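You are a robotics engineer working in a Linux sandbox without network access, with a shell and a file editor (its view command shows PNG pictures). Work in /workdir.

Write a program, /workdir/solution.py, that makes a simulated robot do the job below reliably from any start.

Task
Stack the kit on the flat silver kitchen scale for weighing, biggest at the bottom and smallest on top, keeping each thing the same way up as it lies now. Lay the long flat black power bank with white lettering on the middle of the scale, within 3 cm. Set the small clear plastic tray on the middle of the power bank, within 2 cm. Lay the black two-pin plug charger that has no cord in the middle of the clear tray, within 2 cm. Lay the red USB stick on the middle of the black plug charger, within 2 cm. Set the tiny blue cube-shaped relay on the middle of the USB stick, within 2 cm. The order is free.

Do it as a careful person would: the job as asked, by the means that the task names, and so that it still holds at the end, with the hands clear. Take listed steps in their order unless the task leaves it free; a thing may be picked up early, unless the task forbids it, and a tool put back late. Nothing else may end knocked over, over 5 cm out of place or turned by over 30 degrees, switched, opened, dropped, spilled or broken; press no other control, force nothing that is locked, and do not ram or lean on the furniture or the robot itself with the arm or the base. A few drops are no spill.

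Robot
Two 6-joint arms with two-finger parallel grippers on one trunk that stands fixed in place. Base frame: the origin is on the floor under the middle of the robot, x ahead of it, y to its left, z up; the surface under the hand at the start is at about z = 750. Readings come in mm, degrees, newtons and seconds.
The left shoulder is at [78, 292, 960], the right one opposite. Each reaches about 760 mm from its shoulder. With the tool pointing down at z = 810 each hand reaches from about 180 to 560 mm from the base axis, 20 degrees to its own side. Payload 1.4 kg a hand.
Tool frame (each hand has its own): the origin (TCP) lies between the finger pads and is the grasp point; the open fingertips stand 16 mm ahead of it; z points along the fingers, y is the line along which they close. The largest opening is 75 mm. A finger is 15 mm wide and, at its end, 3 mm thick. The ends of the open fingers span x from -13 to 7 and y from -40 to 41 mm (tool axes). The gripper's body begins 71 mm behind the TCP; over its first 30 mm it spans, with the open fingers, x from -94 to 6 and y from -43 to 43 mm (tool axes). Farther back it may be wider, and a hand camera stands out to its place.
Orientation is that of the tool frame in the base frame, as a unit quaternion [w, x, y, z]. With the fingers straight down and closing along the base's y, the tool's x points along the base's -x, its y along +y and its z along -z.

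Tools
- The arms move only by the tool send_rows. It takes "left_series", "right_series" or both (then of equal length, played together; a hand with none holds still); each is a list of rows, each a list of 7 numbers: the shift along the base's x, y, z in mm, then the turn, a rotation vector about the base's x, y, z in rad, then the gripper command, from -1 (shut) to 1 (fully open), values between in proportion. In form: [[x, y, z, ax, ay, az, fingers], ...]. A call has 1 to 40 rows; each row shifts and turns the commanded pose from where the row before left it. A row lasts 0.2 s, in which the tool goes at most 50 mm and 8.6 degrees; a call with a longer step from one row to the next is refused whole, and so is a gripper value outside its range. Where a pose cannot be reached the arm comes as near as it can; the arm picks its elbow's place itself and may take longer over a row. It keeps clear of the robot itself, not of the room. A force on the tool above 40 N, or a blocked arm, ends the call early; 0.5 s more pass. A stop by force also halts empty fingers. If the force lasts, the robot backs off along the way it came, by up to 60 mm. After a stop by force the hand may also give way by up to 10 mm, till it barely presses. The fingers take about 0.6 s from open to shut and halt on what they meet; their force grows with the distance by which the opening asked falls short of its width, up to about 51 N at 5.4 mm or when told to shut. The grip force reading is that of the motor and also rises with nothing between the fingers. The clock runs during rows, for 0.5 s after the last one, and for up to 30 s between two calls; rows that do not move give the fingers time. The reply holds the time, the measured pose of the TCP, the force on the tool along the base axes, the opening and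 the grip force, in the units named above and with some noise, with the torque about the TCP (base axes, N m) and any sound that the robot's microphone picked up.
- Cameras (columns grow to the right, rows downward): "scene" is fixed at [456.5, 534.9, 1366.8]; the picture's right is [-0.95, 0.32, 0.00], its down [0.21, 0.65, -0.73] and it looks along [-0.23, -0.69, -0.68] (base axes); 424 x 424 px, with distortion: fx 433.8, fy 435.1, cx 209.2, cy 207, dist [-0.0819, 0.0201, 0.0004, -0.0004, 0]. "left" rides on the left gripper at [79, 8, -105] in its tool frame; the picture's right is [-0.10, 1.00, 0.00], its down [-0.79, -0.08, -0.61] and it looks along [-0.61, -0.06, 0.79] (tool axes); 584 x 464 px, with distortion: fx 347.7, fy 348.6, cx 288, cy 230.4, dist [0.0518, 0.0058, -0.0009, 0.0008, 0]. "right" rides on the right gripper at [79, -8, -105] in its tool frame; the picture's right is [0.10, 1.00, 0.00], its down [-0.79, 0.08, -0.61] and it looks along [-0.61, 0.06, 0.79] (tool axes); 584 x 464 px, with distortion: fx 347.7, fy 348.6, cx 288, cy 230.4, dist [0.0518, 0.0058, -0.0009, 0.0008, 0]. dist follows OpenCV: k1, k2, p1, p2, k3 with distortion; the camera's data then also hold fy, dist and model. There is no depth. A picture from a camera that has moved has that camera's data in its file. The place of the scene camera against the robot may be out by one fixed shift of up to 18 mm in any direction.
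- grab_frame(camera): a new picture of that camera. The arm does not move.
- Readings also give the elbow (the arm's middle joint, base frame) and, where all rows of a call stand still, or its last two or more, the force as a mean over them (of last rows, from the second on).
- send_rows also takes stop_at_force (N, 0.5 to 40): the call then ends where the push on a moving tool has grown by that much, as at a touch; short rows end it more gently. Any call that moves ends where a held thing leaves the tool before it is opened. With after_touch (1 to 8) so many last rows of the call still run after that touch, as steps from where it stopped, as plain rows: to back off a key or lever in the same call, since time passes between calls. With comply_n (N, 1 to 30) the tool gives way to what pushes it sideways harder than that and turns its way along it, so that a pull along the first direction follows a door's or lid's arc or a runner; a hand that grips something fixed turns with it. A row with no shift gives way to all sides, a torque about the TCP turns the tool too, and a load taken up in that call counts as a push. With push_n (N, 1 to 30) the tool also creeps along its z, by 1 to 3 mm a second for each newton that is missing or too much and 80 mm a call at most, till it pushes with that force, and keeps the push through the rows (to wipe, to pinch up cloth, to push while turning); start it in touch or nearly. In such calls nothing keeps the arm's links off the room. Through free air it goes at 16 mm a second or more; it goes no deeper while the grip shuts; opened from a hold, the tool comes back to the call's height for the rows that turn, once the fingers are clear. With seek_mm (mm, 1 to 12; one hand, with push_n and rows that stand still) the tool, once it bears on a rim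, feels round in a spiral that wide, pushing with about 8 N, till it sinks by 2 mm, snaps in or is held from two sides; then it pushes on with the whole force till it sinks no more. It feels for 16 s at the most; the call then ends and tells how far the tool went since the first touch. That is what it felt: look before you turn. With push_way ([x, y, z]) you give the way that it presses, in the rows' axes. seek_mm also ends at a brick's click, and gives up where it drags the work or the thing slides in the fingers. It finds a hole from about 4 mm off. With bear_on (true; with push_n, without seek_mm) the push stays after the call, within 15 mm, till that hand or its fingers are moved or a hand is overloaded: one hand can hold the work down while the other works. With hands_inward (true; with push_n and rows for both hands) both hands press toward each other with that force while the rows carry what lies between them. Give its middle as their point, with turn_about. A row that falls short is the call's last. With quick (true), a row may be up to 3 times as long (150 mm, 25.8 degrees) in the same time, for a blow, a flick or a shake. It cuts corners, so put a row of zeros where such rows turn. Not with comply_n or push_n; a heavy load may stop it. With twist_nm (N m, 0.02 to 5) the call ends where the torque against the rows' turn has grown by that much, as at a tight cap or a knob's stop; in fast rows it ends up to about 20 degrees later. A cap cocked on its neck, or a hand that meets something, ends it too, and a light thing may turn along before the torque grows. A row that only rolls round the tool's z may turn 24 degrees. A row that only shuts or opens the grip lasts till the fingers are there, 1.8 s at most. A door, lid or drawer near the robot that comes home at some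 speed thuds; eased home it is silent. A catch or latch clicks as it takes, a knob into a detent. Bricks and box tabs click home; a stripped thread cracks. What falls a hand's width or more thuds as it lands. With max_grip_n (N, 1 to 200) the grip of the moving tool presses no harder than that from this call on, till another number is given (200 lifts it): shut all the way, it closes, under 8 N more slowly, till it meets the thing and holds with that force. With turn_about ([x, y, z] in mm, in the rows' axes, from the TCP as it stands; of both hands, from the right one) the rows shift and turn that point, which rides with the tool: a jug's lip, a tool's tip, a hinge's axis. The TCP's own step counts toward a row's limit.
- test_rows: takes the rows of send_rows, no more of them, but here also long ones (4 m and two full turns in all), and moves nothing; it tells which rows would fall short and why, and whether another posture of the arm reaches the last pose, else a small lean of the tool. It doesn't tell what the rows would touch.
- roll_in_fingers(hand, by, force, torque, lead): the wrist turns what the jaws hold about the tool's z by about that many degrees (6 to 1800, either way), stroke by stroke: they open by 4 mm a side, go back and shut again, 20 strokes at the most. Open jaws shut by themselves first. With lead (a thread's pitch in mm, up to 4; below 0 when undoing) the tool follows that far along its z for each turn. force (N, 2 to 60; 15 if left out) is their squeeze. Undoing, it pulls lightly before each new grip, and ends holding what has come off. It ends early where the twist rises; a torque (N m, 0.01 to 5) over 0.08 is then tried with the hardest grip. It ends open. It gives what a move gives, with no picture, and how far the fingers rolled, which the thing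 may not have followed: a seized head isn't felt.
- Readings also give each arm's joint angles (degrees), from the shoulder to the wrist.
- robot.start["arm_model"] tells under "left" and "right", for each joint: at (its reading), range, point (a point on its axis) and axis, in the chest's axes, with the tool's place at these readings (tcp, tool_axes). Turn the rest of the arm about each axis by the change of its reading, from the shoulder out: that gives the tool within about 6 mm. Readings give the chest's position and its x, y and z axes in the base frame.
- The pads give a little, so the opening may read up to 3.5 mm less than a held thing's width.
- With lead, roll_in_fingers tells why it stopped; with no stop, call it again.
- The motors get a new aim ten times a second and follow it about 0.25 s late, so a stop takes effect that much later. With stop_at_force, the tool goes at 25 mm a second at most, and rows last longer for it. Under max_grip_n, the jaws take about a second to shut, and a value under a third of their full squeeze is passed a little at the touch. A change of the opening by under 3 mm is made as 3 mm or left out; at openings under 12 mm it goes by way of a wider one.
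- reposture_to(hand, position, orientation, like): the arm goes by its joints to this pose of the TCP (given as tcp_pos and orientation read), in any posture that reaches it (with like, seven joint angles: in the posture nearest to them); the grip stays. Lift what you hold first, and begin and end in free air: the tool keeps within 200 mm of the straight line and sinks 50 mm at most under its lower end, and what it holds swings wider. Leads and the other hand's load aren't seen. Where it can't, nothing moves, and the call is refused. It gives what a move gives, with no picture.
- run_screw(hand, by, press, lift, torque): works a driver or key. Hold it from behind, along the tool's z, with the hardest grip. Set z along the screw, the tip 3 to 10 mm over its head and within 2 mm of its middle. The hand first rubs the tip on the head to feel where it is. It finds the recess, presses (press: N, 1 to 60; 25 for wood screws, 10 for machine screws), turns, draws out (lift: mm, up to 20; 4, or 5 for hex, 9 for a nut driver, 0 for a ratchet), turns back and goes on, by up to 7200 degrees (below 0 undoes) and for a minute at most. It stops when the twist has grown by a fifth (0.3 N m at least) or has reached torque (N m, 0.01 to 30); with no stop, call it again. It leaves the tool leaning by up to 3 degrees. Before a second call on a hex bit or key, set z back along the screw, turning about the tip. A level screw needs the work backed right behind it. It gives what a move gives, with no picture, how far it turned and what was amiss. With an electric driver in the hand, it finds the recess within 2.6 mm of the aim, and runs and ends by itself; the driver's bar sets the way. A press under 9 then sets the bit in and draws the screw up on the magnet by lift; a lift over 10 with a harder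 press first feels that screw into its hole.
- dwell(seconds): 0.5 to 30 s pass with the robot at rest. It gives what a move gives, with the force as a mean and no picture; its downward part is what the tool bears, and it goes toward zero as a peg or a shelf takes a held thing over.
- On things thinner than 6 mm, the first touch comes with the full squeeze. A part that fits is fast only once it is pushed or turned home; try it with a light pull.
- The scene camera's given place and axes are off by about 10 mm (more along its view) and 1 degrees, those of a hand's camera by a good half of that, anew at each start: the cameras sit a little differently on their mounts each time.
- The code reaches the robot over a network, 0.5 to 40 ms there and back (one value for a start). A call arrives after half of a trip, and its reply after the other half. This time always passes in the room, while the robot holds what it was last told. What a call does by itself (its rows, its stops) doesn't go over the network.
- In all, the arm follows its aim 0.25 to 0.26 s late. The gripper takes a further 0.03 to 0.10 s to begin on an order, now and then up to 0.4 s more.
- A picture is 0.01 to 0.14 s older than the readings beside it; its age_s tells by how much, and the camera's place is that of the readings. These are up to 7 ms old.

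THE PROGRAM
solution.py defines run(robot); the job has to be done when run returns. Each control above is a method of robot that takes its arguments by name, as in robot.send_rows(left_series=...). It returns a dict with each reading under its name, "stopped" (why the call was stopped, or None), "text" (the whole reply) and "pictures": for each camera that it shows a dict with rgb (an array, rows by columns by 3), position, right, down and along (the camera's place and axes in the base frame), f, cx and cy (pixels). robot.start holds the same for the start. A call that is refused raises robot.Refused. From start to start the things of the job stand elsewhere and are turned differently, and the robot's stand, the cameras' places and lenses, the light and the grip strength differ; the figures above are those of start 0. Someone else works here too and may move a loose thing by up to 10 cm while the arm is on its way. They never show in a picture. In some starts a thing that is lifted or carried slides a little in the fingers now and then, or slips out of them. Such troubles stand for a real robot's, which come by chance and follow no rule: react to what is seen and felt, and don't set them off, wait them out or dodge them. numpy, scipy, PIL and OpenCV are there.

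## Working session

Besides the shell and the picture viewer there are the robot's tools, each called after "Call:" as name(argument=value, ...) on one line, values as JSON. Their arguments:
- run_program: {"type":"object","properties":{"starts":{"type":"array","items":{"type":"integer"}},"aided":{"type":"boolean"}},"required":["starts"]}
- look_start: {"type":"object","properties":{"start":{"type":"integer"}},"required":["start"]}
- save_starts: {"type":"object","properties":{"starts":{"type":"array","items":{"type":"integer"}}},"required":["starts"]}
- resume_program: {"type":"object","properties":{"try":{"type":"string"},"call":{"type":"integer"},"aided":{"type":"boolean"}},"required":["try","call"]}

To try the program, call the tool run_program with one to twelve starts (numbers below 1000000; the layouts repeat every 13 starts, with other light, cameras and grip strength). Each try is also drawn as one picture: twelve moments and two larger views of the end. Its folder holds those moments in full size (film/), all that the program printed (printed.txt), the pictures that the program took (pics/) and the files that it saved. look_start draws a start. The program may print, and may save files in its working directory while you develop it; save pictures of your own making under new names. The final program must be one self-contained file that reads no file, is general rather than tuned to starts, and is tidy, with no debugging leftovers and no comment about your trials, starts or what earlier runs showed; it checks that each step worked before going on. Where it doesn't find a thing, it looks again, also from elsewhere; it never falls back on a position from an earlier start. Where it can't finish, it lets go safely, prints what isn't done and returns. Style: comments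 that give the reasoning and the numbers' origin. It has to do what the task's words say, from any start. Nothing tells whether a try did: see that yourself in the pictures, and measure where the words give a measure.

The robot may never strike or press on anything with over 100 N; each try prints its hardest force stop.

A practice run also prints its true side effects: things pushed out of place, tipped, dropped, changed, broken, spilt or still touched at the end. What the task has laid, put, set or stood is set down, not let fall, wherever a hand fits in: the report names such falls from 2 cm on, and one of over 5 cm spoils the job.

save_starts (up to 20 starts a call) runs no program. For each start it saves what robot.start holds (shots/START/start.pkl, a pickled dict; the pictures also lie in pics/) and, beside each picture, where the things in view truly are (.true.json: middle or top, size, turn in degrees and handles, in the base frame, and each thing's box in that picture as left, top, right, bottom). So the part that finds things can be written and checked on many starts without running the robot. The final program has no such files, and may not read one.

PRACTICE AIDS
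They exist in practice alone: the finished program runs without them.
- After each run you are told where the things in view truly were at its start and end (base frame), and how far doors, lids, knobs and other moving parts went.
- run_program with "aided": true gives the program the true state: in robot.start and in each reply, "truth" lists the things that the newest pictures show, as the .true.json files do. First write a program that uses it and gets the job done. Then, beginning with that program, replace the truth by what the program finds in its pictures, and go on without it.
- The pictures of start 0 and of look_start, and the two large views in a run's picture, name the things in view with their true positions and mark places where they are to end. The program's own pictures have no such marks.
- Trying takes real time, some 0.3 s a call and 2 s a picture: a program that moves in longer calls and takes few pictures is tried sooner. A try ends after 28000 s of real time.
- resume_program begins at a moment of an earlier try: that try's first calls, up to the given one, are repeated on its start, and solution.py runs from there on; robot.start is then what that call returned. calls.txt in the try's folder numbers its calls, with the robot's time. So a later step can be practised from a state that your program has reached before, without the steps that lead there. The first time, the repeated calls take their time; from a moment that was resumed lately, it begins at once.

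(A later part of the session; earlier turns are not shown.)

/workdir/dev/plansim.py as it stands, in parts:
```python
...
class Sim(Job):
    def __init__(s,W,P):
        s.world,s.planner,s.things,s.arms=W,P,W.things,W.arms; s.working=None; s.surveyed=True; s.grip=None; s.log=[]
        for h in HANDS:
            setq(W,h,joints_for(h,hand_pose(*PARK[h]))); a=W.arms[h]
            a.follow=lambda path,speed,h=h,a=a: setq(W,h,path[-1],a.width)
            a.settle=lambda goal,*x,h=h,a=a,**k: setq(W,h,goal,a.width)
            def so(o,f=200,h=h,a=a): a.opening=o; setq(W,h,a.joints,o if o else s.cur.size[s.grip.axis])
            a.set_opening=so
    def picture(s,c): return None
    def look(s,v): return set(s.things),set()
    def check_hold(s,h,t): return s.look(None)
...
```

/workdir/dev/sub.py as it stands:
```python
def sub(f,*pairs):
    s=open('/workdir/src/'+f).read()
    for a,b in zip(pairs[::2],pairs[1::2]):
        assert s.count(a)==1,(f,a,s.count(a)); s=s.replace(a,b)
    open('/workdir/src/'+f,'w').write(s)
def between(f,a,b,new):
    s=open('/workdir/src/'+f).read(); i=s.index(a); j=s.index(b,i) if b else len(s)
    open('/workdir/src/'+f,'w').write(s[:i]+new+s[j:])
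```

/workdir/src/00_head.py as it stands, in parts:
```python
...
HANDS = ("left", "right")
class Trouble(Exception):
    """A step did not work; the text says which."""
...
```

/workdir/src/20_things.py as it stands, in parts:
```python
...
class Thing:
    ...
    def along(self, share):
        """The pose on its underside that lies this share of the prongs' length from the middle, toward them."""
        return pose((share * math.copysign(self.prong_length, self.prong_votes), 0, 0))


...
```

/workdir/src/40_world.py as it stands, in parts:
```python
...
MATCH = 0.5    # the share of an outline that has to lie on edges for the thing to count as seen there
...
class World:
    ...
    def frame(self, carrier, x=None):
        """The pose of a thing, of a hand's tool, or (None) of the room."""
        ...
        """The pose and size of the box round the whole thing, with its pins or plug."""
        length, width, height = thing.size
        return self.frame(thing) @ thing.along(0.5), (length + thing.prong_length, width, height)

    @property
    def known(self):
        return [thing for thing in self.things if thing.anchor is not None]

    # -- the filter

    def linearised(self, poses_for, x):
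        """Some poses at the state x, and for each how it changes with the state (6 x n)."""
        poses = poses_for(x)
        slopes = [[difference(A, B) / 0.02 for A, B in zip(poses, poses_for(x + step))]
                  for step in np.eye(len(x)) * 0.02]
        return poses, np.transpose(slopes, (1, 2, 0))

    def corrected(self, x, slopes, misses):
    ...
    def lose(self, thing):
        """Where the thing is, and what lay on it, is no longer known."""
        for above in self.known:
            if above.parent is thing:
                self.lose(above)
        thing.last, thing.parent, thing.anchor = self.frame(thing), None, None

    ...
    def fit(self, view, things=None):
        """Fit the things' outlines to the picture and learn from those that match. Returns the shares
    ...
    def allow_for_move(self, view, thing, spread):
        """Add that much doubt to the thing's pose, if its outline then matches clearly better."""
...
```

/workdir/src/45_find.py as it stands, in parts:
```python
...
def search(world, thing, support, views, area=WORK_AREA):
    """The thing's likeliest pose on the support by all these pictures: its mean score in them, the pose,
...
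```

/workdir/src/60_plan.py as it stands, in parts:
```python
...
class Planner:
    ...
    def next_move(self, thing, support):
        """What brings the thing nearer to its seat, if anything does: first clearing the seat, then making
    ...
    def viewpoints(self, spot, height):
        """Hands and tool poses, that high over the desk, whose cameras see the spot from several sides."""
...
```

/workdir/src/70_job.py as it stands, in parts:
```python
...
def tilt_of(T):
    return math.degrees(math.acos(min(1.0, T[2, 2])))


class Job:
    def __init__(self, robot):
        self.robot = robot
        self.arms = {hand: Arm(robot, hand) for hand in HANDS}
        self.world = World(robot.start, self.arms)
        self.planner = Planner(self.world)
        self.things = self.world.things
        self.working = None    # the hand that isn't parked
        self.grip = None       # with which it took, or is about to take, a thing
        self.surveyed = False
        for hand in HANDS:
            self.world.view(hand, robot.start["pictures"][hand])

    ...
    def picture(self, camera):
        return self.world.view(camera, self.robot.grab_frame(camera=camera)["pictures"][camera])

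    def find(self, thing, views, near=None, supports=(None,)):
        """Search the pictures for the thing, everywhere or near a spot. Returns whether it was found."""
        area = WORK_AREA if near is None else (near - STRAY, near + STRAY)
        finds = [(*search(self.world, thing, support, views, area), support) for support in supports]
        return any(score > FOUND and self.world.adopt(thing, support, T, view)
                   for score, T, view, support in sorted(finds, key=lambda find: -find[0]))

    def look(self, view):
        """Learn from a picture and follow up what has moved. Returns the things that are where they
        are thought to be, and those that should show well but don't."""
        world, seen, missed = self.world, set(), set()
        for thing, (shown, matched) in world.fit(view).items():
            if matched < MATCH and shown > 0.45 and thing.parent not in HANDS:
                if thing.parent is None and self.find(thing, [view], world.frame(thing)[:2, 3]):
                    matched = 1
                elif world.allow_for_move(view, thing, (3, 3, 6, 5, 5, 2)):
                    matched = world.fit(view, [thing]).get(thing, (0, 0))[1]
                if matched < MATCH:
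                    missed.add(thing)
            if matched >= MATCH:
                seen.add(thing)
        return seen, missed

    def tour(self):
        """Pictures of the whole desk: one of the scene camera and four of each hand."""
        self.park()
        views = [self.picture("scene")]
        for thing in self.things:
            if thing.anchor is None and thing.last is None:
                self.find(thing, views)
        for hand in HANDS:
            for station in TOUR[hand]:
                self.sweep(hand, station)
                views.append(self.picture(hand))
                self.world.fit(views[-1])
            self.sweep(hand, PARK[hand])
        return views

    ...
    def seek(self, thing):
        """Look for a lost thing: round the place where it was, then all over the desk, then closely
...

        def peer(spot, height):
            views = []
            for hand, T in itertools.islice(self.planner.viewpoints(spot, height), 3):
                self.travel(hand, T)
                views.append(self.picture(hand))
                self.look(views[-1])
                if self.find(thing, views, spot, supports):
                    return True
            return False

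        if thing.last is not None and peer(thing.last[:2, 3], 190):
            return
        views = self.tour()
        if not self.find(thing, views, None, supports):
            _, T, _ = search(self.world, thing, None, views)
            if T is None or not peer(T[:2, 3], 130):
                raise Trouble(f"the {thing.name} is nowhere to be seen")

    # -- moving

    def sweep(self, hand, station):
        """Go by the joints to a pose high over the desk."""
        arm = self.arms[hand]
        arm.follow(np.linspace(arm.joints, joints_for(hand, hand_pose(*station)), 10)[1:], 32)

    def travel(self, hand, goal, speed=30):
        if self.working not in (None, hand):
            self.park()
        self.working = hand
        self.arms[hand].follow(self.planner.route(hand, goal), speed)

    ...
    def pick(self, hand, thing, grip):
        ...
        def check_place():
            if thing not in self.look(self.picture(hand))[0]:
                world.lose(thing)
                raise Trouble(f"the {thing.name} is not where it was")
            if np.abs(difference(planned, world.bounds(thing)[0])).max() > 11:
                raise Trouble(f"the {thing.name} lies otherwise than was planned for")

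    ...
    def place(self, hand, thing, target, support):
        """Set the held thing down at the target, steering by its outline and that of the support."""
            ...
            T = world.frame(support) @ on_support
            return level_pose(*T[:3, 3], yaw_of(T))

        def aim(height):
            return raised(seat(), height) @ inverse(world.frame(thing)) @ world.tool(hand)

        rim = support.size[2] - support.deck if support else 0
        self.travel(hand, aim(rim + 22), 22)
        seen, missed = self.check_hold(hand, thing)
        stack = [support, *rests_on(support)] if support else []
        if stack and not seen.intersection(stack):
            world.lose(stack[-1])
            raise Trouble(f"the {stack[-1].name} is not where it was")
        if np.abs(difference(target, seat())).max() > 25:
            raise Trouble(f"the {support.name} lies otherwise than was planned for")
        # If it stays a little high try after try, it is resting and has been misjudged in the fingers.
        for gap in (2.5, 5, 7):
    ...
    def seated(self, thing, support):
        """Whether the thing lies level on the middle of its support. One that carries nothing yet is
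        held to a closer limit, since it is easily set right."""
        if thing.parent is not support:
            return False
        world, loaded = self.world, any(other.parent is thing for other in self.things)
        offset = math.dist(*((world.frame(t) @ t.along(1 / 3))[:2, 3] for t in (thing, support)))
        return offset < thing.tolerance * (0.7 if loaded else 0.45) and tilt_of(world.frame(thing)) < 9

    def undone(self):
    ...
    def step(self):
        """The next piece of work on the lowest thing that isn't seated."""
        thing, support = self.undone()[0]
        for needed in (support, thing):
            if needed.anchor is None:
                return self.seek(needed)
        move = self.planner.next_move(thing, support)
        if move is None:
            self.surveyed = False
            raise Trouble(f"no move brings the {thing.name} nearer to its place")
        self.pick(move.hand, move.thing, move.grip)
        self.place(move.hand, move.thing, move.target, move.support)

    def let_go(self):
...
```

```bash
cd /workdir; export OMP_NUM_THREADS=1; python - <<'E'
exec(open('/workdir/dev/sub.py').read())
between('70_job.py','    def look(self, view):','    def tour(self):','''    def look(self, view, just_set=None):
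        """Learn from a picture and follow up what has moved. Returns the things that are where they are
        thought to be. What carries another thing is half hidden and is judged by the one on top; only a
        thing that has just been set down may have tipped."""
        world, seen = self.world, set()
        for thing, (shown, matched) in world.fit(view).items():
            if matched < MATCH and shown > 0.45 and thing.parent not in HANDS:
                if thing.parent is None and self.find(thing, [view], world.frame(thing)[:2, 3]):
                    matched = 1
                elif not world.is_loaded(thing) and world.allow_for_move(
                        view, thing, (3, 3, 6, 5, 5, 2) if thing is just_set else (0, 0, 6, 5, 5, 0)):
                    matched = world.fit(view, [thing]).get(thing, (0, 0))[1]
            if matched >= MATCH:
                seen.add(thing)
        return seen

    def peer(self, spot, height=190):
        """Pictures of a spot from up to three sides, one at a time, each with the things seen in it."""
        for hand, T in itertools.islice(self.planner.viewpoints(spot, height), 3):
            self.travel(hand, T)
            view = self.picture(hand)
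            yield view, self.look(view)

''')
between('70_job.py','        def peer(spot, height):','    # -- moving','''        def found_near(spot, height):
            views = []
            for view, _ in self.peer(spot, height):
                views.append(view)
                # One picture can't tell the levels of the stack apart.
                if self.find(thing, views, spot, supports if len(views) > 1 else [None]):
                    return True
            return False

        if thing.last is not None and found_near(thing.last[:2, 3], 190):
            return
        views = self.tour()
        if not self.find(thing, views, None, supports):
            _, T, _ = search(self.world, thing, None, views)
            if T is None or not found_near(T[:2, 3], 130):
                raise Trouble(f"the {thing.name} is nowhere to be seen")

''')
sub('70_job.py','if thing not in self.look(self.picture(hand))[0]:\n                world.lose(thing)\n                raise Trouble(f"the {thing.name} is not where it was")','if thing not in self.look(self.picture(hand)):\n                world.lose(thing)\n                raise Trouble(f"the {thing.name} is not where it was")',
'if thing not in self.look(self.picture(hand))[0]:','if thing not in self.look(self.picture(hand), just_set=thing):',
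'seen, missed = self.check_hold','seen = self.check_hold',
'''        world, loaded = self.world, any(other.parent is thing for other in self.things)
        offset = math.dist(*((world.frame(t) @ t.along(1 / 3))[:2, 3] for t in (thing, support)))
        return offset < thing.tolerance * (0.7 if loaded else 0.45) and tilt_of(world.frame(thing)) < 9
''','''        offset = math.dist(*((self.world.frame(t) @ t.along(1 / 3))[:2, 3] for t in (thing, support)))
        if self.world.is_loaded(thing):
            return offset < 0.7 * thing.tolerance
        return offset < 0.45 * thing.tolerance and tilt_of(self.world.frame(thing)) < 9
''',
'''        self.surveyed = False
        for hand''','''        self.surveyed = False
        self.in_doubt = None   # the top of the stack, while something that is brought there may hit it
        for hand''',
'''        move = self.planner.next_move(thing, support)
''','''        if self.in_doubt in self.world.known:
            top, self.in_doubt = self.in_doubt, None
            if not any(top in seen for _, seen in self.peer(self.world.frame(top)[:2, 3])):
                self.world.lose(top)
            return
        move = self.planner.next_move(thing, support)
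''','''        self.place(move.hand, move.thing, move.target, move.support)
''','''        self.in_doubt = move.support
        self.place(move.hand, move.thing, move.target, move.support)
        self.in_doubt = None
''','return self.seek(needed)\n','self.seek(needed)\n                return\n')
sub('40_world.py','''    # -- the filter
''','''    def is_loaded(self, thing):
        return any(other.parent is thing for other in self.things)

    # -- the filter
''')
s=open('/workdir/dev/plansim.py').read().replace("s.surveyed=True;","s.surveyed=True; s.in_doubt=None;").replace("def look(s,v): return set(s.things),set()","def look(s,v,**k): return set(s.things)"); open('/workdir/dev/plansim.py','w').write(s)
E
./build.sh; python dev/plansim.py "[0]" "[1]"; python dev/rep.py 015_start7,015_start11 | cut -c1-330 | grep -A1 TROUBLE
```

```text
1643 solution.py
0 1 ok 5s po:r t6 l0 o0 y0 e58 | cl:l t18 l0 o0 y-90 e102 | pl:l t18 l0 o0 y0 e138 | US:l t0 l0 o0 y-90 e140 | US:r t6 l0 o0 y0 e69 | re:l t0 l0 o0 y-90 e112 | re:r t6 l0 o0 y0 e69
22 PLAN po r t6 l0 ->ki(414,-124) [24 po9/7 cl5/4] w75.1 s0:0.5 [27 po9/7 cl6/2] s0:0.9 [29 po8/8] s5:0.7 w67.7 [37 po9/7 cl4/2] || TROUBLE(38 the right arm stopped: stopped in row 9 (right hand): the held thing left the tool; the commanded pose is now the measured one) w74.8 w74.8 [43 ] adopt-po 
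43 PLAN po r t0 l0 ->ki(413,-124) [45 po9/7 cl5/5] w74.8 s8:0.8 [56 po9/7] s1:0.4 [59 po9/7] s6:0.9 w67.7 [68 po9/6] || [70 po9/6] s2:1.1 [74 po9/6] s0:0.9 [76 po9/6] s4:1.4 w75.1 w75.1 [84 po9/7] 
--
184 PLAN pl r t0 l0 ->cl(406,-126) [187 pl9/9] w56.4 s6:0.5 [196 pl9/9] s7:0.7 [205 pl9/9] s8:1.3 w42.2 TROUBLE(215 the right arm stopped: stopped in row 6 (right hand): the held thing left the tool; the commanded pose is now the measured one) w57.5 w75.1 [221 cl6/5] adopt-pl 
221 PLAN pl r t0 l0 ->cl(418,-122) [224 pl9/9 US6/5] w57.1 s1:0.3 [228 pl9/9] s1:1.1 [231 pl9/9] s2:0.8 w42.2 [236 pl9/6] || [238 pl9/6] s1:1.1 [241 pl8/6] s1:1.0 [244 pl9/6] s4:1.1 w53.0 w75.1 [252 cl6/9 pl9/9] 
--
23 PLAN po r t12 l0 ->ki(376,-264) [25 po9/7] w75.0 s3:0.7 [31 po9/7] s2:0.9 [35 po9/6] s1:0.3 w67.6 [39 po9/5] || TROUBLE(40 the right arm stopped: stopped in row 5 (right hand): the held thing left the tool; the commanded pose is now the measured one) w74.7 w74.7 [45 ] adopt-po 
45 PLAN po r t12 l0 ->ki(376,-263) [47 po9/6] w74.7 s8:0.7 [58 po9/7] s5:1.2 [65 po9/6] s5:0.8 w67.6 [73 po9/5] || MOVED-po [75 po9/6] s1:1.1 [78 po9/6] s0:0.8 [80 po9/6] s4:1.8 w75.0 w75.0 [88 po9/7] 
88 PLAN cl l t0 l0 ->(390,0) [91 cl9/9] w63.9 s8:2.3 [102 cl8/9] s5:0.9 [109 cl8/9] s2:0.7 w49.6 [114 cl8/6] || TROUBLE(115 the left arm stopped: stopped in row 7 (left hand): the held thing left the tool; the commanded pose is now the measured one) w63.5 w74.7 [120 ] adopt-cl 
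120 PLAN cl l t0 l0 ->(390,0) [122 cl9/9] w63.5 s0:1.0 [125 cl8/9] s1:1.1 [128 cl7/9] s3:0.9 w49.6 [134 cl8/6] || [136 cl7/6] s0:0.8 [138 cl7/6] s3:1.0 [143 cl7/6] s2:0.7 w60.8 w74.7 [149 cl9/9] 
```

Call:
run_program(starts=[41,43,45,47,51,52,53,54,56,58], aided=true)

```text
start 41: the program ran to its end; ended at 227 s after 89 calls; force stops 0; side effects: none; picture: runs/016_start41/film.png
truly, at the start (base frame, mm): power bank middle [529.0, 56.0, 758.0], turned -90.0 degrees; kitchen scale middle [447.0, -156.0, 759.0], turned -41.0 degrees; small clear tray middle [488.0, 214.0, 762.0], turned -90.0 degrees; plug charger middle [371.0, 106.0, 762.0], turned -90.0 degrees; usb stick middle [403.0, 270.0, 754.0], turned -90.0 degrees; relay middle [427.0, 424.0, 758.0], turned -88.0 degrees; kitchen scale tare button middle [433.0, -257.0, 769.0], slid to -0.0 (shut 0.0, open 2.0); circuit board middle [655.0, -445.0, 762.0], turned -86.0 degrees; steel dish middle [682.0, -320.0, 766.0], turned -90.0 degrees; wide clear box lid middle [475.0, 581.0, 928.0], turned -89.0 degrees; cell charger middle [675.0, -185.0, 764.0], turned -95.0 degrees; circuit board middle [765.0, -425.0, 762.0], turned -103.0 degrees; solder reel middle [735.0, -525.0, 773.0], turned -90.0 degrees; pliers middle [650.0, 225.0, 758.0], turned -76.0 degrees; iron rest middle [709.0, -620.0, 778.0], turned -90.0 degrees; wide clear box middle [475.0, 581.0, 850.0], turned -89.0 degrees
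truly, at the end (base frame, mm): power bank middle [518.0, 44.0, 758.0], turned -88.0 degrees; kitchen scale middle [447.0, -156.0, 759.0], turned -41.0 degrees; small clear tray middle [488.0, 214.0, 762.0], turned -90.0 degrees; plug charger middle [371.0, 106.0, 762.0], turned -90.0 degrees; usb stick middle [403.0, 270.0, 754.0], turned -90.0 degrees; relay middle [427.0, 424.0, 758.0], turned -88.0 degrees; wide clear box lid middle [475.0, 581.0, 928.0], turned -89.0 degrees; kitchen scale tare button middle [433.0, -257.0, 769.0], slid to -0.0 (shut 0.0, open 2.0); wide clear box middle [475.0, 581.0, 850.0], turned -89.0 degrees
truly, parts that move: kitchen scale tare button slides from 0 (shut) to 2 (open) mm: -0 at the start, -0 to -0 on the way, -0 at the end; keypad double zero key slides from 0 (shut) to 3 (open) mm: -0 at the start, -0 to -0 on the way, -0 at the end; keypad ok key slides from 0 (shut) to 3 (open) mm: -0 at the start, -0 to -0 on the way, -0 at the end; keypad dot key slides from 0 (shut) to 3 (open) mm: -0 at the start, -0 to -0 on the way, -0 at the end; keypad zero key slides from 0 (shut) to 3 (open) mm: -0 at the start, -0 to -0 on the way, -0 at the end; keypad three key slides from 0 (shut) to 3 (open) mm: -0 at the start, -0 to -0 on the way, -0 at the end; test button slides from 0 (shut) to 3 (open) mm: -0 at the start, -0 to -0 on the way, -0 at the end; forward arrow key slides from 0 (shut) to 3 (open) mm: -0 at the start, -0 to -0 on the way, -0 at the end
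Trouble: the power bank is not where it was
Trouble: the power bank is not where it was
Trouble: the right arm has no free way
Trouble: the right arm has no free way
Trouble: the right arm has no free way
Trouble: the right arm has no free way
Trouble: the right arm has no free way
Trouble: the right arm has no free way
Not done: the power bank does not lie on the middle of the kitchen scale.
Not done: the clear tray does not lie on the middle of the power bank.
Not done: the plug charger does not lie on the middle of the clear tray.
Not done: the USB stick does not lie on the middle of the plug charger.
Not done: the relay does not lie on the middle of the USB stick.

start 43: the program ran to its end; ended at 543 s after 312 calls; force stops 0; side effects: none; picture: runs/016_start43/film.png
truly, at the start (base frame, mm): power bank middle [407.0, -112.0, 758.0], turned -90.0 degrees; kitchen scale middle [398.0, -256.0, 759.0], turned 97.0 degrees; small clear tray middle [441.0, 145.0, 762.0], turned -90.0 degrees; plug charger middle [300.0, 112.0, 762.0], turned -90.0 degrees; usb stick middle [420.0, 314.0, 754.0], turned -90.0 degrees; relay middle [432.0, 367.0, 758.0], turned -159.0 degrees; wide clear box lid middle [425.0, 531.0, 928.0], turned -89.0 degrees; kitchen scale tare button middle [477.0, -191.0, 769.0], slid to -0.0 (shut 0.0, open 2.0); wide clear box middle [425.0, 531.0, 850.0], turned -89.0 degrees; circuit board middle [605.0, -495.0, 762.0], turned -86.0 degrees; keypad double zero key middle [594.0, 302.0, 770.0], slid to -0.0 (shut 0.0, open 3.0); keypad dot key middle [594.0, 321.0, 770.0], slid to -0.0 (shut 0.0, open 3.0); pliers middle [600.0, 175.0, 758.0], turned -76.0 degrees; keypad zero key middle [594.0, 350.0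, 770.0], slid to -0.0 (shut 0.0, open 3.0); keypad ok key middle [613.0, 303.0, 770.0], slid to -0.0 (shut 0.0, open 3.0); steel dish middle [632.0, -370.0, 766.0], turned -90.0 degrees
truly, at the end (base frame, mm): power bank middle [398.0, -255.0, 776.0], turned -83.0 degrees; kitchen scale middle [398.0, -256.0, 759.0], turned 97.0 degrees; small clear tray middle [395.0, -254.0, 796.0], turned 6.0 degrees; plug charger middle [399.0, -252.0, 800.0], turned 7.0 degrees; usb stick middle [391.0, -252.0, 816.0], turned -173.0 degrees; relay middle [394.0, -251.0, 829.0], turned 96.0 degrees; wide clear box lid middle [425.0, 531.0, 928.0], turned -89.0 degrees; wide clear box middle [425.0, 531.0, 850.0], turned -89.0 degrees; long light string middle [461.0, 679.0, 964.0]; kitchen scale tare button middle [477.0, -191.0, 769.0], slid to -0.0 (shut 0.0, open 2.0)
truly, parts that move: kitchen scale tare button slides from 0 (shut) to 2 (open) mm: -0 at the start, -0 to -0 on the way, -0 at the end; keypad double zero key slides from 0 (shut) to 3 (open) mm: -0 at the start, -0 to -0 on the way, -0 at the end; keypad dot key slides from 0 (shut) to 3 (open) mm: -0 at the start, -0 to -0 on the way, -0 at the end; keypad zero key slides from 0 (shut) to 3 (open) mm: -0 at the start, -0 to -0 on the way, -0 at the end; keypad ok key slides from 0 (shut) to 3 (open) mm: -0 at the start, -0 to -0 on the way, -0 at the end; charger switch turns from 0 (shut) to 40 (open) degrees: -0 at the start, -0 to -0 on the way, -0 at the end; keypad three key slides from 0 (shut) to 3 (open) mm: -0 at the start, -0 to -0 on the way, -0 at the end; keypad two key slides from 0 (shut) to 3 (open) mm: -0 at the start, -0 to -0 on the way, -0 at the end

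start 45: the program ran to its end; ended at 596 s after 332 calls; force stops 0; side effects: none; picture: runs/016_start45/film.png
truly, at the start (base frame, mm): power bank middle [517.0, 69.0, 758.0], turned -90.0 degrees; kitchen scale middle [451.0, -206.0, 759.0], turned 7.0 degrees; small clear tray middle [557.0, 197.0, 762.0], turned -90.0 degrees; plug charger middle [396.0, 90.0, 762.0], turned -90.0 degrees; usb stick middle [454.0, 345.0, 754.0], turned -90.0 degrees; relay middle [629.0, 247.0, 758.0], turned 59.0 degrees; kitchen scale tare button middle [516.0, -284.0, 769.0], slid to -0.0 (shut 0.0, open 2.0); wide clear box lid middle [525.0, 531.0, 928.0], turned -89.0 degrees; circuit board middle [705.0, -495.0, 762.0], turned -86.0 degrees; wide clear box middle [524.0, 531.0, 850.0], turned -89.0 degrees; steel dish middle [732.0, -370.0, 766.0], turned -90.0 degrees; cell charger middle [725.0, -235.0, 764.0], turned -95.0 degrees; keypad double zero key middle [694.0, 302.0, 770.0], slid to -0.0 (shut 0.0, open 3.0); keypad dot key middle [694.0, 321.0, 770.0], slid to -0.0 (shut 0.0, open 3.0); charger switch middle [760.0, -272.0, 774.0], turned to -0.0 degrees (shut 0.0, open 40.0); keypad zero key middle [693.0, 350.0, 770.0], slid to -0.0 (shut 0.0, open 3.0)
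truly, at the end (base frame, mm): power bank middle [452.0, -203.0, 776.0], turned 7.0 degrees; kitchen scale middle [451.0, -206.0, 759.0], turned 7.0 degrees; small clear tray middle [453.0, -204.0, 796.0], turned -83.0 degrees; plug charger middle [454.0, -208.0, 800.0], turned -84.0 degrees; usb stick middle [455.0, -207.0, 816.0], turned -83.0 degrees; relay middle [455.0, -204.0, 829.0], turned 97.0 degrees; wide clear box lid middle [525.0, 531.0, 928.0], turned -89.0 degrees; kitchen scale tare button middle [516.0, -284.0, 769.0], slid to -0.0 (shut 0.0, open 2.0); wide clear box middle [524.0, 531.0, 850.0], turned -89.0 degrees
truly, parts that move: kitchen scale tare button slides from 0 (shut) to 2 (open) mm: -0 at the start, -0 to -0 on the way, -0 at the end; keypad double zero key slides from 0 (shut) to 3 (open) mm: -0 at the start, -0 to -0 on the way, -0 at the end; keypad dot key slides from 0 (shut) to 3 (open) mm: -0 at the start, -0 to -0 on the way, -0 at the end; charger switch turns from 0 (shut) to 40 (open) degrees: -0 at the start, -0 to -0 on the way, -0 at the end; keypad zero key slides from 0 (shut) to 3 (open) mm: -0 at the start, -0 to -0 on the way, -0 at the end; keypad ok key slides from 0 (shut) to 3 (open) mm: -0 at the start, -0 to -0 on the way, -0 at the end; keypad three key slides from 0 (shut) to 3 (open) mm: -0 at the start, -0 to -0 on the way, -0 at the end; keypad two key slides from 0 (shut) to 3 (open) mm: -0 at the start, -0 to -0 on the way, -0 at the end

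start 47: the program ran to its end; ended at 486 s after 270 calls; force stops 0; side effects: none; picture: runs/016_start47/film.png
truly, at the start (base frame, mm): power bank middle [380.0, -40.0, 758.0], turned -90.0 degrees; kitchen scale middle [380.0, -220.0, 759.0], turned -90.0 degrees; small clear tray middle [440.0, 100.0, 762.0], turned -90.0 degrees; plug charger middle [320.0, 80.0, 762.0], turned -90.0 degrees; usb stick middle [300.0, 190.0, 754.0], turned -90.0 degrees; relay middle [410.0, 210.0, 758.0], turned -90.0 degrees; wide clear box lid middle [375.0, 481.0, 928.0], turned -89.0 degrees; kitchen scale tare button middle [294.0, -275.0, 769.0], slid to -0.0 (shut 0.0, open 2.0); wide clear box middle [375.0, 481.0, 850.0], turned -89.0 degrees; keypad double zero key middle [544.0, 252.0, 770.0], slid to -0.0 (shut 0.0, open 3.0); keypad dot key middle [544.0, 271.0, 770.0], slid to -0.0 (shut 0.0, open 3.0); keypad zero key middle [544.0, 300.0, 770.0], slid to -0.0 (shut 0.0, open 3.0); forward arrow key middle [543.0, 333.0, 770.0], slid to -0.0 (shut 0.0, open 3.0); keypad ok key middle [563.0, 253.0, 770.0], slid to -0.0 (shut 0.0, open 3.0); keypad three key middle [563.0, 272.0, 770.0], slid to -0.0 (shut 0.0, open 3.0); down arrow key middle [543.0, 352.0, 770.0], slid to -0.0 (shut 0.0, open 3.0)
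truly, at the end (base frame, mm): power bank middle [380.0, -220.0, 776.0], turned -90.0 degrees; kitchen scale middle [380.0, -220.0, 759.0], turned -90.0 degrees; small clear tray middle [379.0, -219.0, 796.0], turned 0.0 degrees; plug charger middle [378.0, -220.0, 800.0], turned 180.0 degrees; usb stick middle [383.0, -220.0, 816.0], turned 0.0 degrees; relay middle [381.0, -220.0, 829.0], turned 90.0 degrees; wide clear box lid middle [375.0, 481.0, 928.0], turned -89.0 degrees; kitchen scale tare button middle [294.0, -275.0, 769.0], slid to -0.0 (shut 0.0, open 2.0); wide clear box middle [375.0, 481.0, 850.0], turned -89.0 degrees
truly, parts that move: kitchen scale tare button slides from 0 (shut) to 2 (open) mm: -0 at the start, -0 to -0 on the way, -0 at the end; keypad double zero key slides from 0 (shut) to 3 (open) mm: -0 at the start, -0 to -0 on the way, -0 at the end; keypad dot key slides from 0 (shut) to 3 (open) mm: -0 at the start, -0 to -0 on the way, -0 at the end; keypad zero key slides from 0 (shut) to 3 (open) mm: -0 at the start, -0 to -0 on the way, -0 at the end; forward arrow key slides from 0 (shut) to 3 (open) mm: -0 at the start, -0 to -0 on the way, -0 at the end; keypad ok key slides from 0 (shut) to 3 (open) mm: -0 at the start, -0 to -0 on the way, -0 at the end; keypad three key slides from 0 (shut) to 3 (open) mm: -0 at the start, -0 to -0 on the way, -0 at the end; down arrow key slides from 0 (shut) to 3 (open) mm: -0 at the start, -0 to -0 on the way, -0 at the end

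start 51: the program ran to its end; ended at 527 s after 272 calls; force stops 0; side effects: none; picture: runs/016_start51/film.png
truly, at the start (base frame, mm): power bank middle [411.0, -225.0, 758.0], turned -90.0 degrees; kitchen scale middle [406.0, -465.0, 759.0], turned 8.0 degrees; small clear tray middle [428.0, 8.0, 762.0], turned -90.0 degrees; plug charger middle [299.0, -115.0, 762.0], turned -90.0 degrees; usb stick middle [324.0, -39.0, 754.0], turned -90.0 degrees; relay middle [470.0, 166.0, 758.0], turned -6.0 degrees; pliers middle [600.0, 25.0, 758.0], turned -76.0 degrees; rechargeable cell middle [617.0, -177.0, 761.0], turned -106.0 degrees; test button middle [627.0, -289.0, 769.0], slid to -0.0 (shut 0.0, open 3.0); keypad double zero key middle [594.0, 152.0, 770.0], slid to -0.0 (shut 0.0, open 3.0); cell tester middle [632.0, -268.0, 764.0], turned -81.0 degrees; rechargeable cell middle [624.0, -153.0, 761.0], turned -100.0 degrees; keypad dot key middle [594.0, 171.0, 770.0], slid to -0.0 (shut 0.0, open 3.0); kitchen scale tare button middle [472.0, -543.0, 769.0], slid to -0.0 (shut 0.0, open 2.0); rechargeable cell middle [625.0, -123.0, 761.0], turned -104.0 degrees; cell tray middle [626.0, -138.0, 755.0], turned -101.0 degrees
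truly, at the end (base frame, mm): power bank middle [407.0, -470.0, 776.0], turned -172.0 degrees; kitchen scale middle [406.0, -465.0, 759.0], turned 8.0 degrees; small clear tray middle [407.0, -470.0, 796.0], turned 97.0 degrees; plug charger middle [409.0, -475.0, 800.0], turned -82.0 degrees; usb stick middle [407.0, -468.0, 816.0], turned 98.0 degrees; relay middle [408.0, -470.0, 829.0], turned -82.0 degrees; wide clear box middle [424.0, 381.0, 850.0], turned -89.0 degrees; kitchen scale tare button middle [472.0, -543.0, 769.0], slid to -0.0 (shut 0.0, open 2.0)
truly, parts that move: test button slides from 0 (shut) to 3 (open) mm: -0 at the start, -0 to -0 on the way, -0 at the end; keypad double zero key slides from 0 (shut) to 3 (open) mm: -0 at the start, -0 to -0 on the way, -0 at the end; keypad dot key slides from 0 (shut) to 3 (open) mm: -0 at the start, -0 to -0 on the way, -0 at the end; kitchen scale tare button slides from 0 (shut) to 2 (open) mm: -0 at the start, -0 to -0 on the way, -0 at the end; keypad zero key slides from 0 (shut) to 3 (open) mm: -0 at the start, -0 to -0 on the way, -0 at the end; forward arrow key slides from 0 (shut) to 3 (open) mm: -0 at the start, -0 to -0 on the way, -0 at the end; down arrow key slides from 0 (shut) to 3 (open) mm: -0 at the start, -0 to -0 on the way, -0 at the end; back arrow key slides from 0 (shut) to 3 (open) mm: -0 at the start, -0 to -0 on the way, -0 at the end
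Trouble: the clear tray lies otherwise than was planned for
Trouble: the plug charger lies otherwise than was planned for
Trouble: the fingers have not got the plug charger
Trouble: the plug charger is not where it was
Trouble: the plug charger lies otherwise than was planned for
Trouble: the plug charger is not where it was

start 52: the program ran to its end; ended at 499 s after 271 calls; force stops 0; side effects: none; picture: runs/016_start52/film.png
truly, at the start (base frame, mm): power bank middle [430.0, -40.0, 758.0], turned -90.0 degrees; kitchen scale middle [430.0, -220.0, 759.0], turned -90.0 degrees; small clear tray middle [490.0, 100.0, 762.0], turned -90.0 degrees; plug charger middle [370.0, 80.0, 762.0], turned -90.0 degrees; usb stick middle [350.0, 190.0, 754.0], turned -90.0 degrees; relay middle [460.0, 210.0, 758.0], turned -90.0 degrees; kitchen scale tare button middle [344.0, -275.0, 769.0], slid to -0.0 (shut 0.0, open 2.0); wide clear box lid middle [425.0, 481.0, 928.0], turned -89.0 degrees; keypad double zero key middle [594.0, 252.0, 770.0], slid to -0.0 (shut 0.0, open 3.0); keypad dot key middle [594.0, 271.0, 770.0], slid to -0.0 (shut 0.0, open 3.0); pliers middle [600.0, 125.0, 758.0], turned -76.0 degrees; keypad zero key middle [594.0, 300.0, 770.0], slid to -0.0 (shut 0.0, open 3.0); wide clear box middle [425.0, 481.0, 850.0], turned -89.0 degrees; keypad ok key middle [613.0, 253.0, 770.0], slid to -0.0 (shut 0.0, open 3.0); keypad three key middle [613.0, 272.0, 770.0], slid to -0.0 (shut 0.0, open 3.0); forward arrow key middle [593.0, 333.0, 770.0], slid to -0.0 (shut 0.0, open 3.0)
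truly, at the end (base frame, mm): power bank middle [432.0, -220.0, 776.0], turned -90.0 degrees; kitchen scale middle [430.0, -220.0, 759.0], turned -90.0 degrees; small clear tray middle [432.0, -220.0, 796.0], turned 0.0 degrees; plug charger middle [435.0, -220.0, 800.0], turned 0.0 degrees; usb stick middle [433.0, -220.0, 816.0], turned 0.0 degrees; relay middle [430.0, -221.0, 829.0], turned 89.0 degrees; wide clear box lid middle [425.0, 481.0, 928.0], turned -89.0 degrees; kitchen scale tare button middle [344.0, -275.0, 769.0], slid to -0.0 (shut 0.0, open 2.0); wide clear box middle [425.0, 481.0, 850.0], turned -89.0 degrees; long light string middle [461.0, 629.0, 964.0]
truly, parts that move: kitchen scale tare button slides from 0 (shut) to 2 (open) mm: -0 at the start, -0 to -0 on the way, -0 at the end; keypad double zero key slides from 0 (shut) to 3 (open) mm: -0 at the start, -0 to -0 on the way, -0 at the end; keypad dot key slides from 0 (shut) to 3 (open) mm: -0 at the start, -0 to -0 on the way, -0 at the end; keypad zero key slides from 0 (shut) to 3 (open) mm: -0 at the start, -0 to -0 on the way, -0 at the end; keypad ok key slides from 0 (shut) to 3 (open) mm: -0 at the start, -0 to -0 on the way, -0 at the end; keypad three key slides from 0 (shut) to 3 (open) mm: -0 at the start, -0 to -0 on the way, -0 at the end; forward arrow key slides from 0 (shut) to 3 (open) mm: -0 at the start, -0 to -0 on the way, -0 at the end; test button slides from 0 (shut) to 3 (open) mm: -0 at the start, -0 to -0 on the way, -0 at the end
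Trouble: the power bank is not where it was

start 53: the program ran to its end; ended at 511 s after 291 calls; force stops 0; side effects: none; picture: runs/016_start53/film.png
truly, at the start (base frame, mm): power bank middle [380.0, 60.0, 758.0], turned -90.0 degrees; kitchen scale middle [380.0, -120.0, 759.0], turned -90.0 degrees; small clear tray middle [440.0, 200.0, 762.0], turned -90.0 degrees; plug charger middle [320.0, 180.0, 762.0], turned -90.0 degrees; usb stick middle [300.0, 290.0, 754.0], turned -90.0 degrees; relay middle [410.0, 310.0, 758.0], turned -90.0 degrees; circuit board middle [555.0, -445.0, 762.0], turned -86.0 degrees; steel dish middle [582.0, -320.0, 766.0], turned -90.0 degrees; kitchen scale tare button middle [294.0, -175.0, 769.0], slid to -0.0 (shut 0.0, open 2.0); charger switch middle [610.0, -222.0, 774.0], turned to -0.0 degrees (shut 0.0, open 40.0); cell charger middle [575.0, -185.0, 764.0], turned -95.0 degrees; circuit board middle [665.0, -425.0, 762.0], turned -103.0 degrees; wide clear box lid middle [375.0, 581.0, 928.0], turned -89.0 degrees; flux brush middle [705.0, -348.0, 756.0], turned -162.0 degrees; iron rest middle [609.0, -620.0, 778.0], turned -90.0 degrees; keypad double zero key middle [544.0, 352.0, 770.0], slid to -0.0 (shut 0.0, open 3.0)
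truly, at the end (base frame, mm): power bank middle [380.0, -120.0, 776.0], turned -90.0 degrees; kitchen scale middle [380.0, -120.0, 759.0], turned -90.0 degrees; small clear tray middle [381.0, -120.0, 796.0], turned 179.0 degrees; plug charger middle [377.0, -122.0, 800.0], turned 179.0 degrees; usb stick middle [377.0, -123.0, 816.0], turned 178.0 degrees; relay middle [382.0, -122.0, 829.0], turned -2.0 degrees; kitchen scale tare button middle [294.0, -175.0, 769.0], slid to -0.0 (shut 0.0, open 2.0); wide clear box middle [375.0, 581.0, 850.0], turned -89.0 degrees; circuit board middle [555.0, -445.0, 762.0], turned -86.0 degrees; pliers middle [550.0, 225.0, 758.0], turned -76.0 degrees
truly, parts that move: kitchen scale tare button slides from 0 (shut) to 2 (open) mm: -0 at the start, -0 to -0 on the way, -0 at the end; charger switch turns from 0 (shut) to 40 (open) degrees: -0 at the start, -0 to -0 on the way, -0 at the end; keypad double zero key slides from 0 (shut) to 3 (open) mm: -0 at the start, -0 to -0 on the way, -0 at the end; keypad dot key slides from 0 (shut) to 3 (open) mm: -0 at the start, -0 to -0 on the way, -0 at the end; keypad zero key slides from 0 (shut) to 3 (open) mm: -0 at the start, -0 to -0 on the way, -0 at the end; keypad three key slides from 0 (shut) to 3 (open) mm: -0 at the start, -0 to -0 on the way, -0 at the end; keypad ok key slides from 0 (shut) to 3 (open) mm: -0 at the start, -0 to -0 on the way, -0 at the end; keypad two key slides from 0 (shut) to 3 (open) mm: -0 at the start, -0 to -0 on the way, -0 at the end

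start 54: the program ran to its end; ended at 624 s after 352 calls; force stops 0; side effects: relay tipped; picture: runs/016_start54/film.png
truly, at the start (base frame, mm): power bank middle [529.0, 56.0, 758.0], turned -90.0 degrees; kitchen scale middle [447.0, -156.0, 759.0], turned -41.0 degrees; small clear tray middle [488.0, 214.0, 762.0], turned -90.0 degrees; plug charger middle [371.0, 106.0, 762.0], turned -90.0 degrees; usb stick middle [403.0, 270.0, 754.0], turned -90.0 degrees; relay middle [427.0, 424.0, 758.0], turned -88.0 degrees; kitchen scale tare button middle [433.0, -257.0, 769.0], slid to -0.0 (shut 0.0, open 2.0); wide clear box lid middle [475.0, 581.0, 928.0], turned -89.0 degrees; wide clear box middle [475.0, 581.0, 850.0], turned -89.0 degrees; circuit board middle [655.0, -445.0, 762.0], turned -86.0 degrees; steel dish middle [682.0, -320.0, 766.0], turned -90.0 degrees; keypad dot key middle [644.0, 371.0, 770.0], slid to -0.0 (shut 0.0, open 3.0); keypad double zero key middle [644.0, 352.0, 770.0], slid to -0.0 (shut 0.0, open 3.0); keypad zero key middle [644.0, 400.0, 770.0], slid to -0.0 (shut 0.0, open 3.0); forward arrow key middle [643.0, 433.0, 770.0], slid to -0.0 (shut 0.0, open 3.0); down arrow key middle [643.0, 452.0, 770.0], slid to -0.0 (shut 0.0, open 3.0)
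truly, at the end (base frame, mm): power bank middle [449.0, -159.0, 776.0], turned -131.0 degrees; kitchen scale middle [447.0, -156.0, 759.0], turned -41.0 degrees; small clear tray middle [449.0, -159.0, 796.0], turned 139.0 degrees; plug charger middle [451.0, -160.0, 800.0], turned -41.0 degrees; usb stick middle [448.0, -156.0, 816.0], turned 139.0 degrees; relay middle [449.0, -156.0, 830.0], turned -27.0 degrees; wide clear box lid middle [475.0, 581.0, 928.0], turned -89.0 degrees; kitchen scale tare button middle [433.0, -257.0, 769.0], slid to -0.0 (shut 0.0, open 2.0); wide clear box middle [475.0, 581.0, 850.0], turned -89.0 degrees
truly, parts that move: kitchen scale tare button slides from 0 (shut) to 2 (open) mm: -0 at the start, -0 to -0 on the way, -0 at the end; keypad dot key slides from 0 (shut) to 3 (open) mm: -0 at the start, -0 to -0 on the way, -0 at the end; keypad double zero key slides from 0 (shut) to 3 (open) mm: -0 at the start, -0 to -0 on the way, -0 at the end; keypad zero key slides from 0 (shut) to 3 (open) mm: -0 at the start, -0 to -0 on the way, -0 at the end; forward arrow key slides from 0 (shut) to 3 (open) mm: -0 at the start, -0 to -0 on the way, -0 at the end; down arrow key slides from 0 (shut) to 3 (open) mm: -0 at the start, -0 to -0 on the way, -0 at the end; charger switch turns from 0 (shut) to 40 (open) degrees: -0 at the start, -0 to -0 on the way, -0 at the end; keypad ok key slides from 0 (shut) to 3 (open) mm: -0 at the start, -0 to -0 on the way, -0 at the end
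Trouble: the clear tray is not where it was
Trouble: no move brings the relay nearer to its place
Trouble: the left arm stopped: stopped in row 7 (left hand): the held thing left the tool; the commanded pose is now the measured one

start 56: the program ran to its end; ended at 510 s after 278 calls; force stops 0; side effects: none; picture: runs/016_start56/film.png
truly, at the start (base frame, mm): power bank middle [407.0, -112.0, 758.0], turned -90.0 degrees; kitchen scale middle [398.0, -256.0, 759.0], turned 97.0 degrees; small clear tray middle [441.0, 145.0, 762.0], turned -90.0 degrees; plug charger middle [300.0, 112.0, 762.0], turned -90.0 degrees; usb stick middle [420.0, 314.0, 754.0], turned -90.0 degrees; relay middle [432.0, 367.0, 758.0], turned -159.0 degrees; keypad double zero key middle [594.0, 302.0, 770.0], slid to -0.0 (shut 0.0, open 3.0); keypad dot key middle [594.0, 321.0, 770.0], slid to -0.0 (shut 0.0, open 3.0); wide clear box lid middle [425.0, 531.0, 928.0], turned -89.0 degrees; keypad zero key middle [594.0, 350.0, 770.0], slid to -0.0 (shut 0.0, open 3.0); pliers middle [600.0, 175.0, 758.0], turned -76.0 degrees; keypad ok key middle [613.0, 303.0, 770.0], slid to -0.0 (shut 0.0, open 3.0); keypad three key middle [613.0, 322.0, 770.0], slid to -0.0 (shut 0.0, open 3.0); forward arrow key middle [593.0, 383.0, 770.0], slid to -0.0 (shut 0.0, open 3.0); keypad two key middle [613.0, 341.0, 770.0], slid to -0.0 (shut 0.0, open 3.0); keypad one key middle [612.0, 360.0, 770.0], slid to -0.0 (shut 0.0, open 3.0)
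truly, at the end (base frame, mm): power bank middle [398.0, -257.0, 776.0], turned -83.0 degrees; kitchen scale middle [398.0, -256.0, 759.0], turned 97.0 degrees; small clear tray middle [400.0, -257.0, 796.0], turned 7.0 degrees; plug charger middle [402.0, -256.0, 800.0], turned 7.0 degrees; usb stick middle [395.0, -257.0, 816.0], turned -173.0 degrees; relay middle [399.0, -257.0, 829.0], turned 7.0 degrees; wide clear box lid middle [425.0, 531.0, 928.0], turned -89.0 degrees; wide clear box middle [425.0, 531.0, 850.0], turned -89.0 degrees; kitchen scale tare button middle [477.0, -191.0, 769.0], slid to -0.0 (shut 0.0, open 2.0)
truly, parts that move: keypad double zero key slides from 0 (shut) to 3 (open) mm: -0 at the start, -0 to -0 on the way, -0 at the end; keypad dot key slides from 0 (shut) to 3 (open) mm: -0 at the start, -0 to -0 on the way, -0 at the end; keypad zero key slides from 0 (shut) to 3 (open) mm: -0 at the start, -0 to -0 on the way, -0 at the end; keypad ok key slides from 0 (shut) to 3 (open) mm: -0 at the start, -0 to -0 on the way, -0 at the end; keypad three key slides from 0 (shut) to 3 (open) mm: -0 at the start, -0 to -0 on the way, -0 at the end; forward arrow key slides from 0 (shut) to 3 (open) mm: -0 at the start, -0 to -0 on the way, -0 at the end; keypad two key slides from 0 (shut) to 3 (open) mm: -0 at the start, -0 to -0 on the way, -0 at the end; keypad one key slides from 0 (shut) to 3 (open) mm: -0 at the start, -0 to -0 on the way, -0 at the end
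Trouble: the power bank is not where it was

start 58: the program ran to its end; ended at 671 s after 386 calls; force stops 0; side effects: none; picture: runs/016_start58/film.png
truly, at the start (base frame, mm): power bank middle [517.0, 69.0, 758.0], turned -90.0 degrees; kitchen scale middle [451.0, -206.0, 759.0], turned 7.0 degrees; small clear tray middle [557.0, 197.0, 762.0], turned -90.0 degrees; plug charger middle [396.0, 90.0, 762.0], turned -90.0 degrees; usb stick middle [454.0, 345.0, 754.0], turned -90.0 degrees; relay middle [629.0, 247.0, 758.0], turned 58.0 degrees; wide clear box lid middle [525.0, 531.0, 928.0], turned -89.0 degrees; wide clear box middle [525.0, 531.0, 850.0], turned -89.0 degrees; kitchen scale tare button middle [516.0, -285.0, 769.0], slid to -0.0 (shut 0.0, open 2.0); keypad double zero key middle [694.0, 302.0, 770.0], slid to -0.0 (shut 0.0, open 3.0); keypad dot key middle [694.0, 321.0, 770.0], slid to -0.0 (shut 0.0, open 3.0); keypad zero key middle [694.0, 350.0, 770.0], slid to -0.0 (shut 0.0, open 3.0); forward arrow key middle [693.0, 383.0, 770.0], slid to -0.0 (shut 0.0, open 3.0)
truly, at the end (base frame, mm): power bank middle [452.0, -207.0, 776.0], turned -173.0 degrees; kitchen scale middle [451.0, -206.0, 759.0], turned 7.0 degrees; small clear tray middle [451.0, -208.0, 796.0], turned -83.0 degrees; plug charger middle [452.0, -211.0, 800.0], turned -82.0 degrees; usb stick middle [451.0, -204.0, 816.0], turned 98.0 degrees; relay middle [451.0, -208.0, 829.0], turned -82.0 degrees; wide clear box lid middle [525.0, 531.0, 928.0], turned -89.0 degrees; kitchen scale tare button middle [516.0, -285.0, 769.0], slid to -0.0 (shut 0.0, open 2.0); wide clear box middle [525.0, 531.0, 850.0], turned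 -89.0 degrees
truly, parts that move: kitchen scale tare button slides from 0 (shut) to 2 (open) mm: -0 at the start, -0 to -0 on the way, -0 at the end; keypad double zero key slides from 0 (shut) to 3 (open) mm: -0 at the start, -0 to -0 on the way, -0 at the end; keypad dot key slides from 0 (shut) to 3 (open) mm: -0 at the start, -0 to -0 on the way, -0 at the end; keypad zero key slides from 0 (shut) to 3 (open) mm: -0 at the start, -0 to -0 on the way, -0 at the end; forward arrow key slides from 0 (shut) to 3 (open) mm: -0 at the start, -0 to -0 on the way, -0 at the end; keypad ok key slides from 0 (shut) to 3 (open) mm: -0 at the start, -0 to -0 on the way, -0 at the end; down arrow key slides from 0 (shut) to 3 (open) mm: -0 at the start, -0 to -0 on the way, -0 at the end; test button slides from 0 (shut) to 3 (open) mm: -0 at the start, -0 to -0 on the way, -0 at the end
Trouble: the USB stick is not where it was
```

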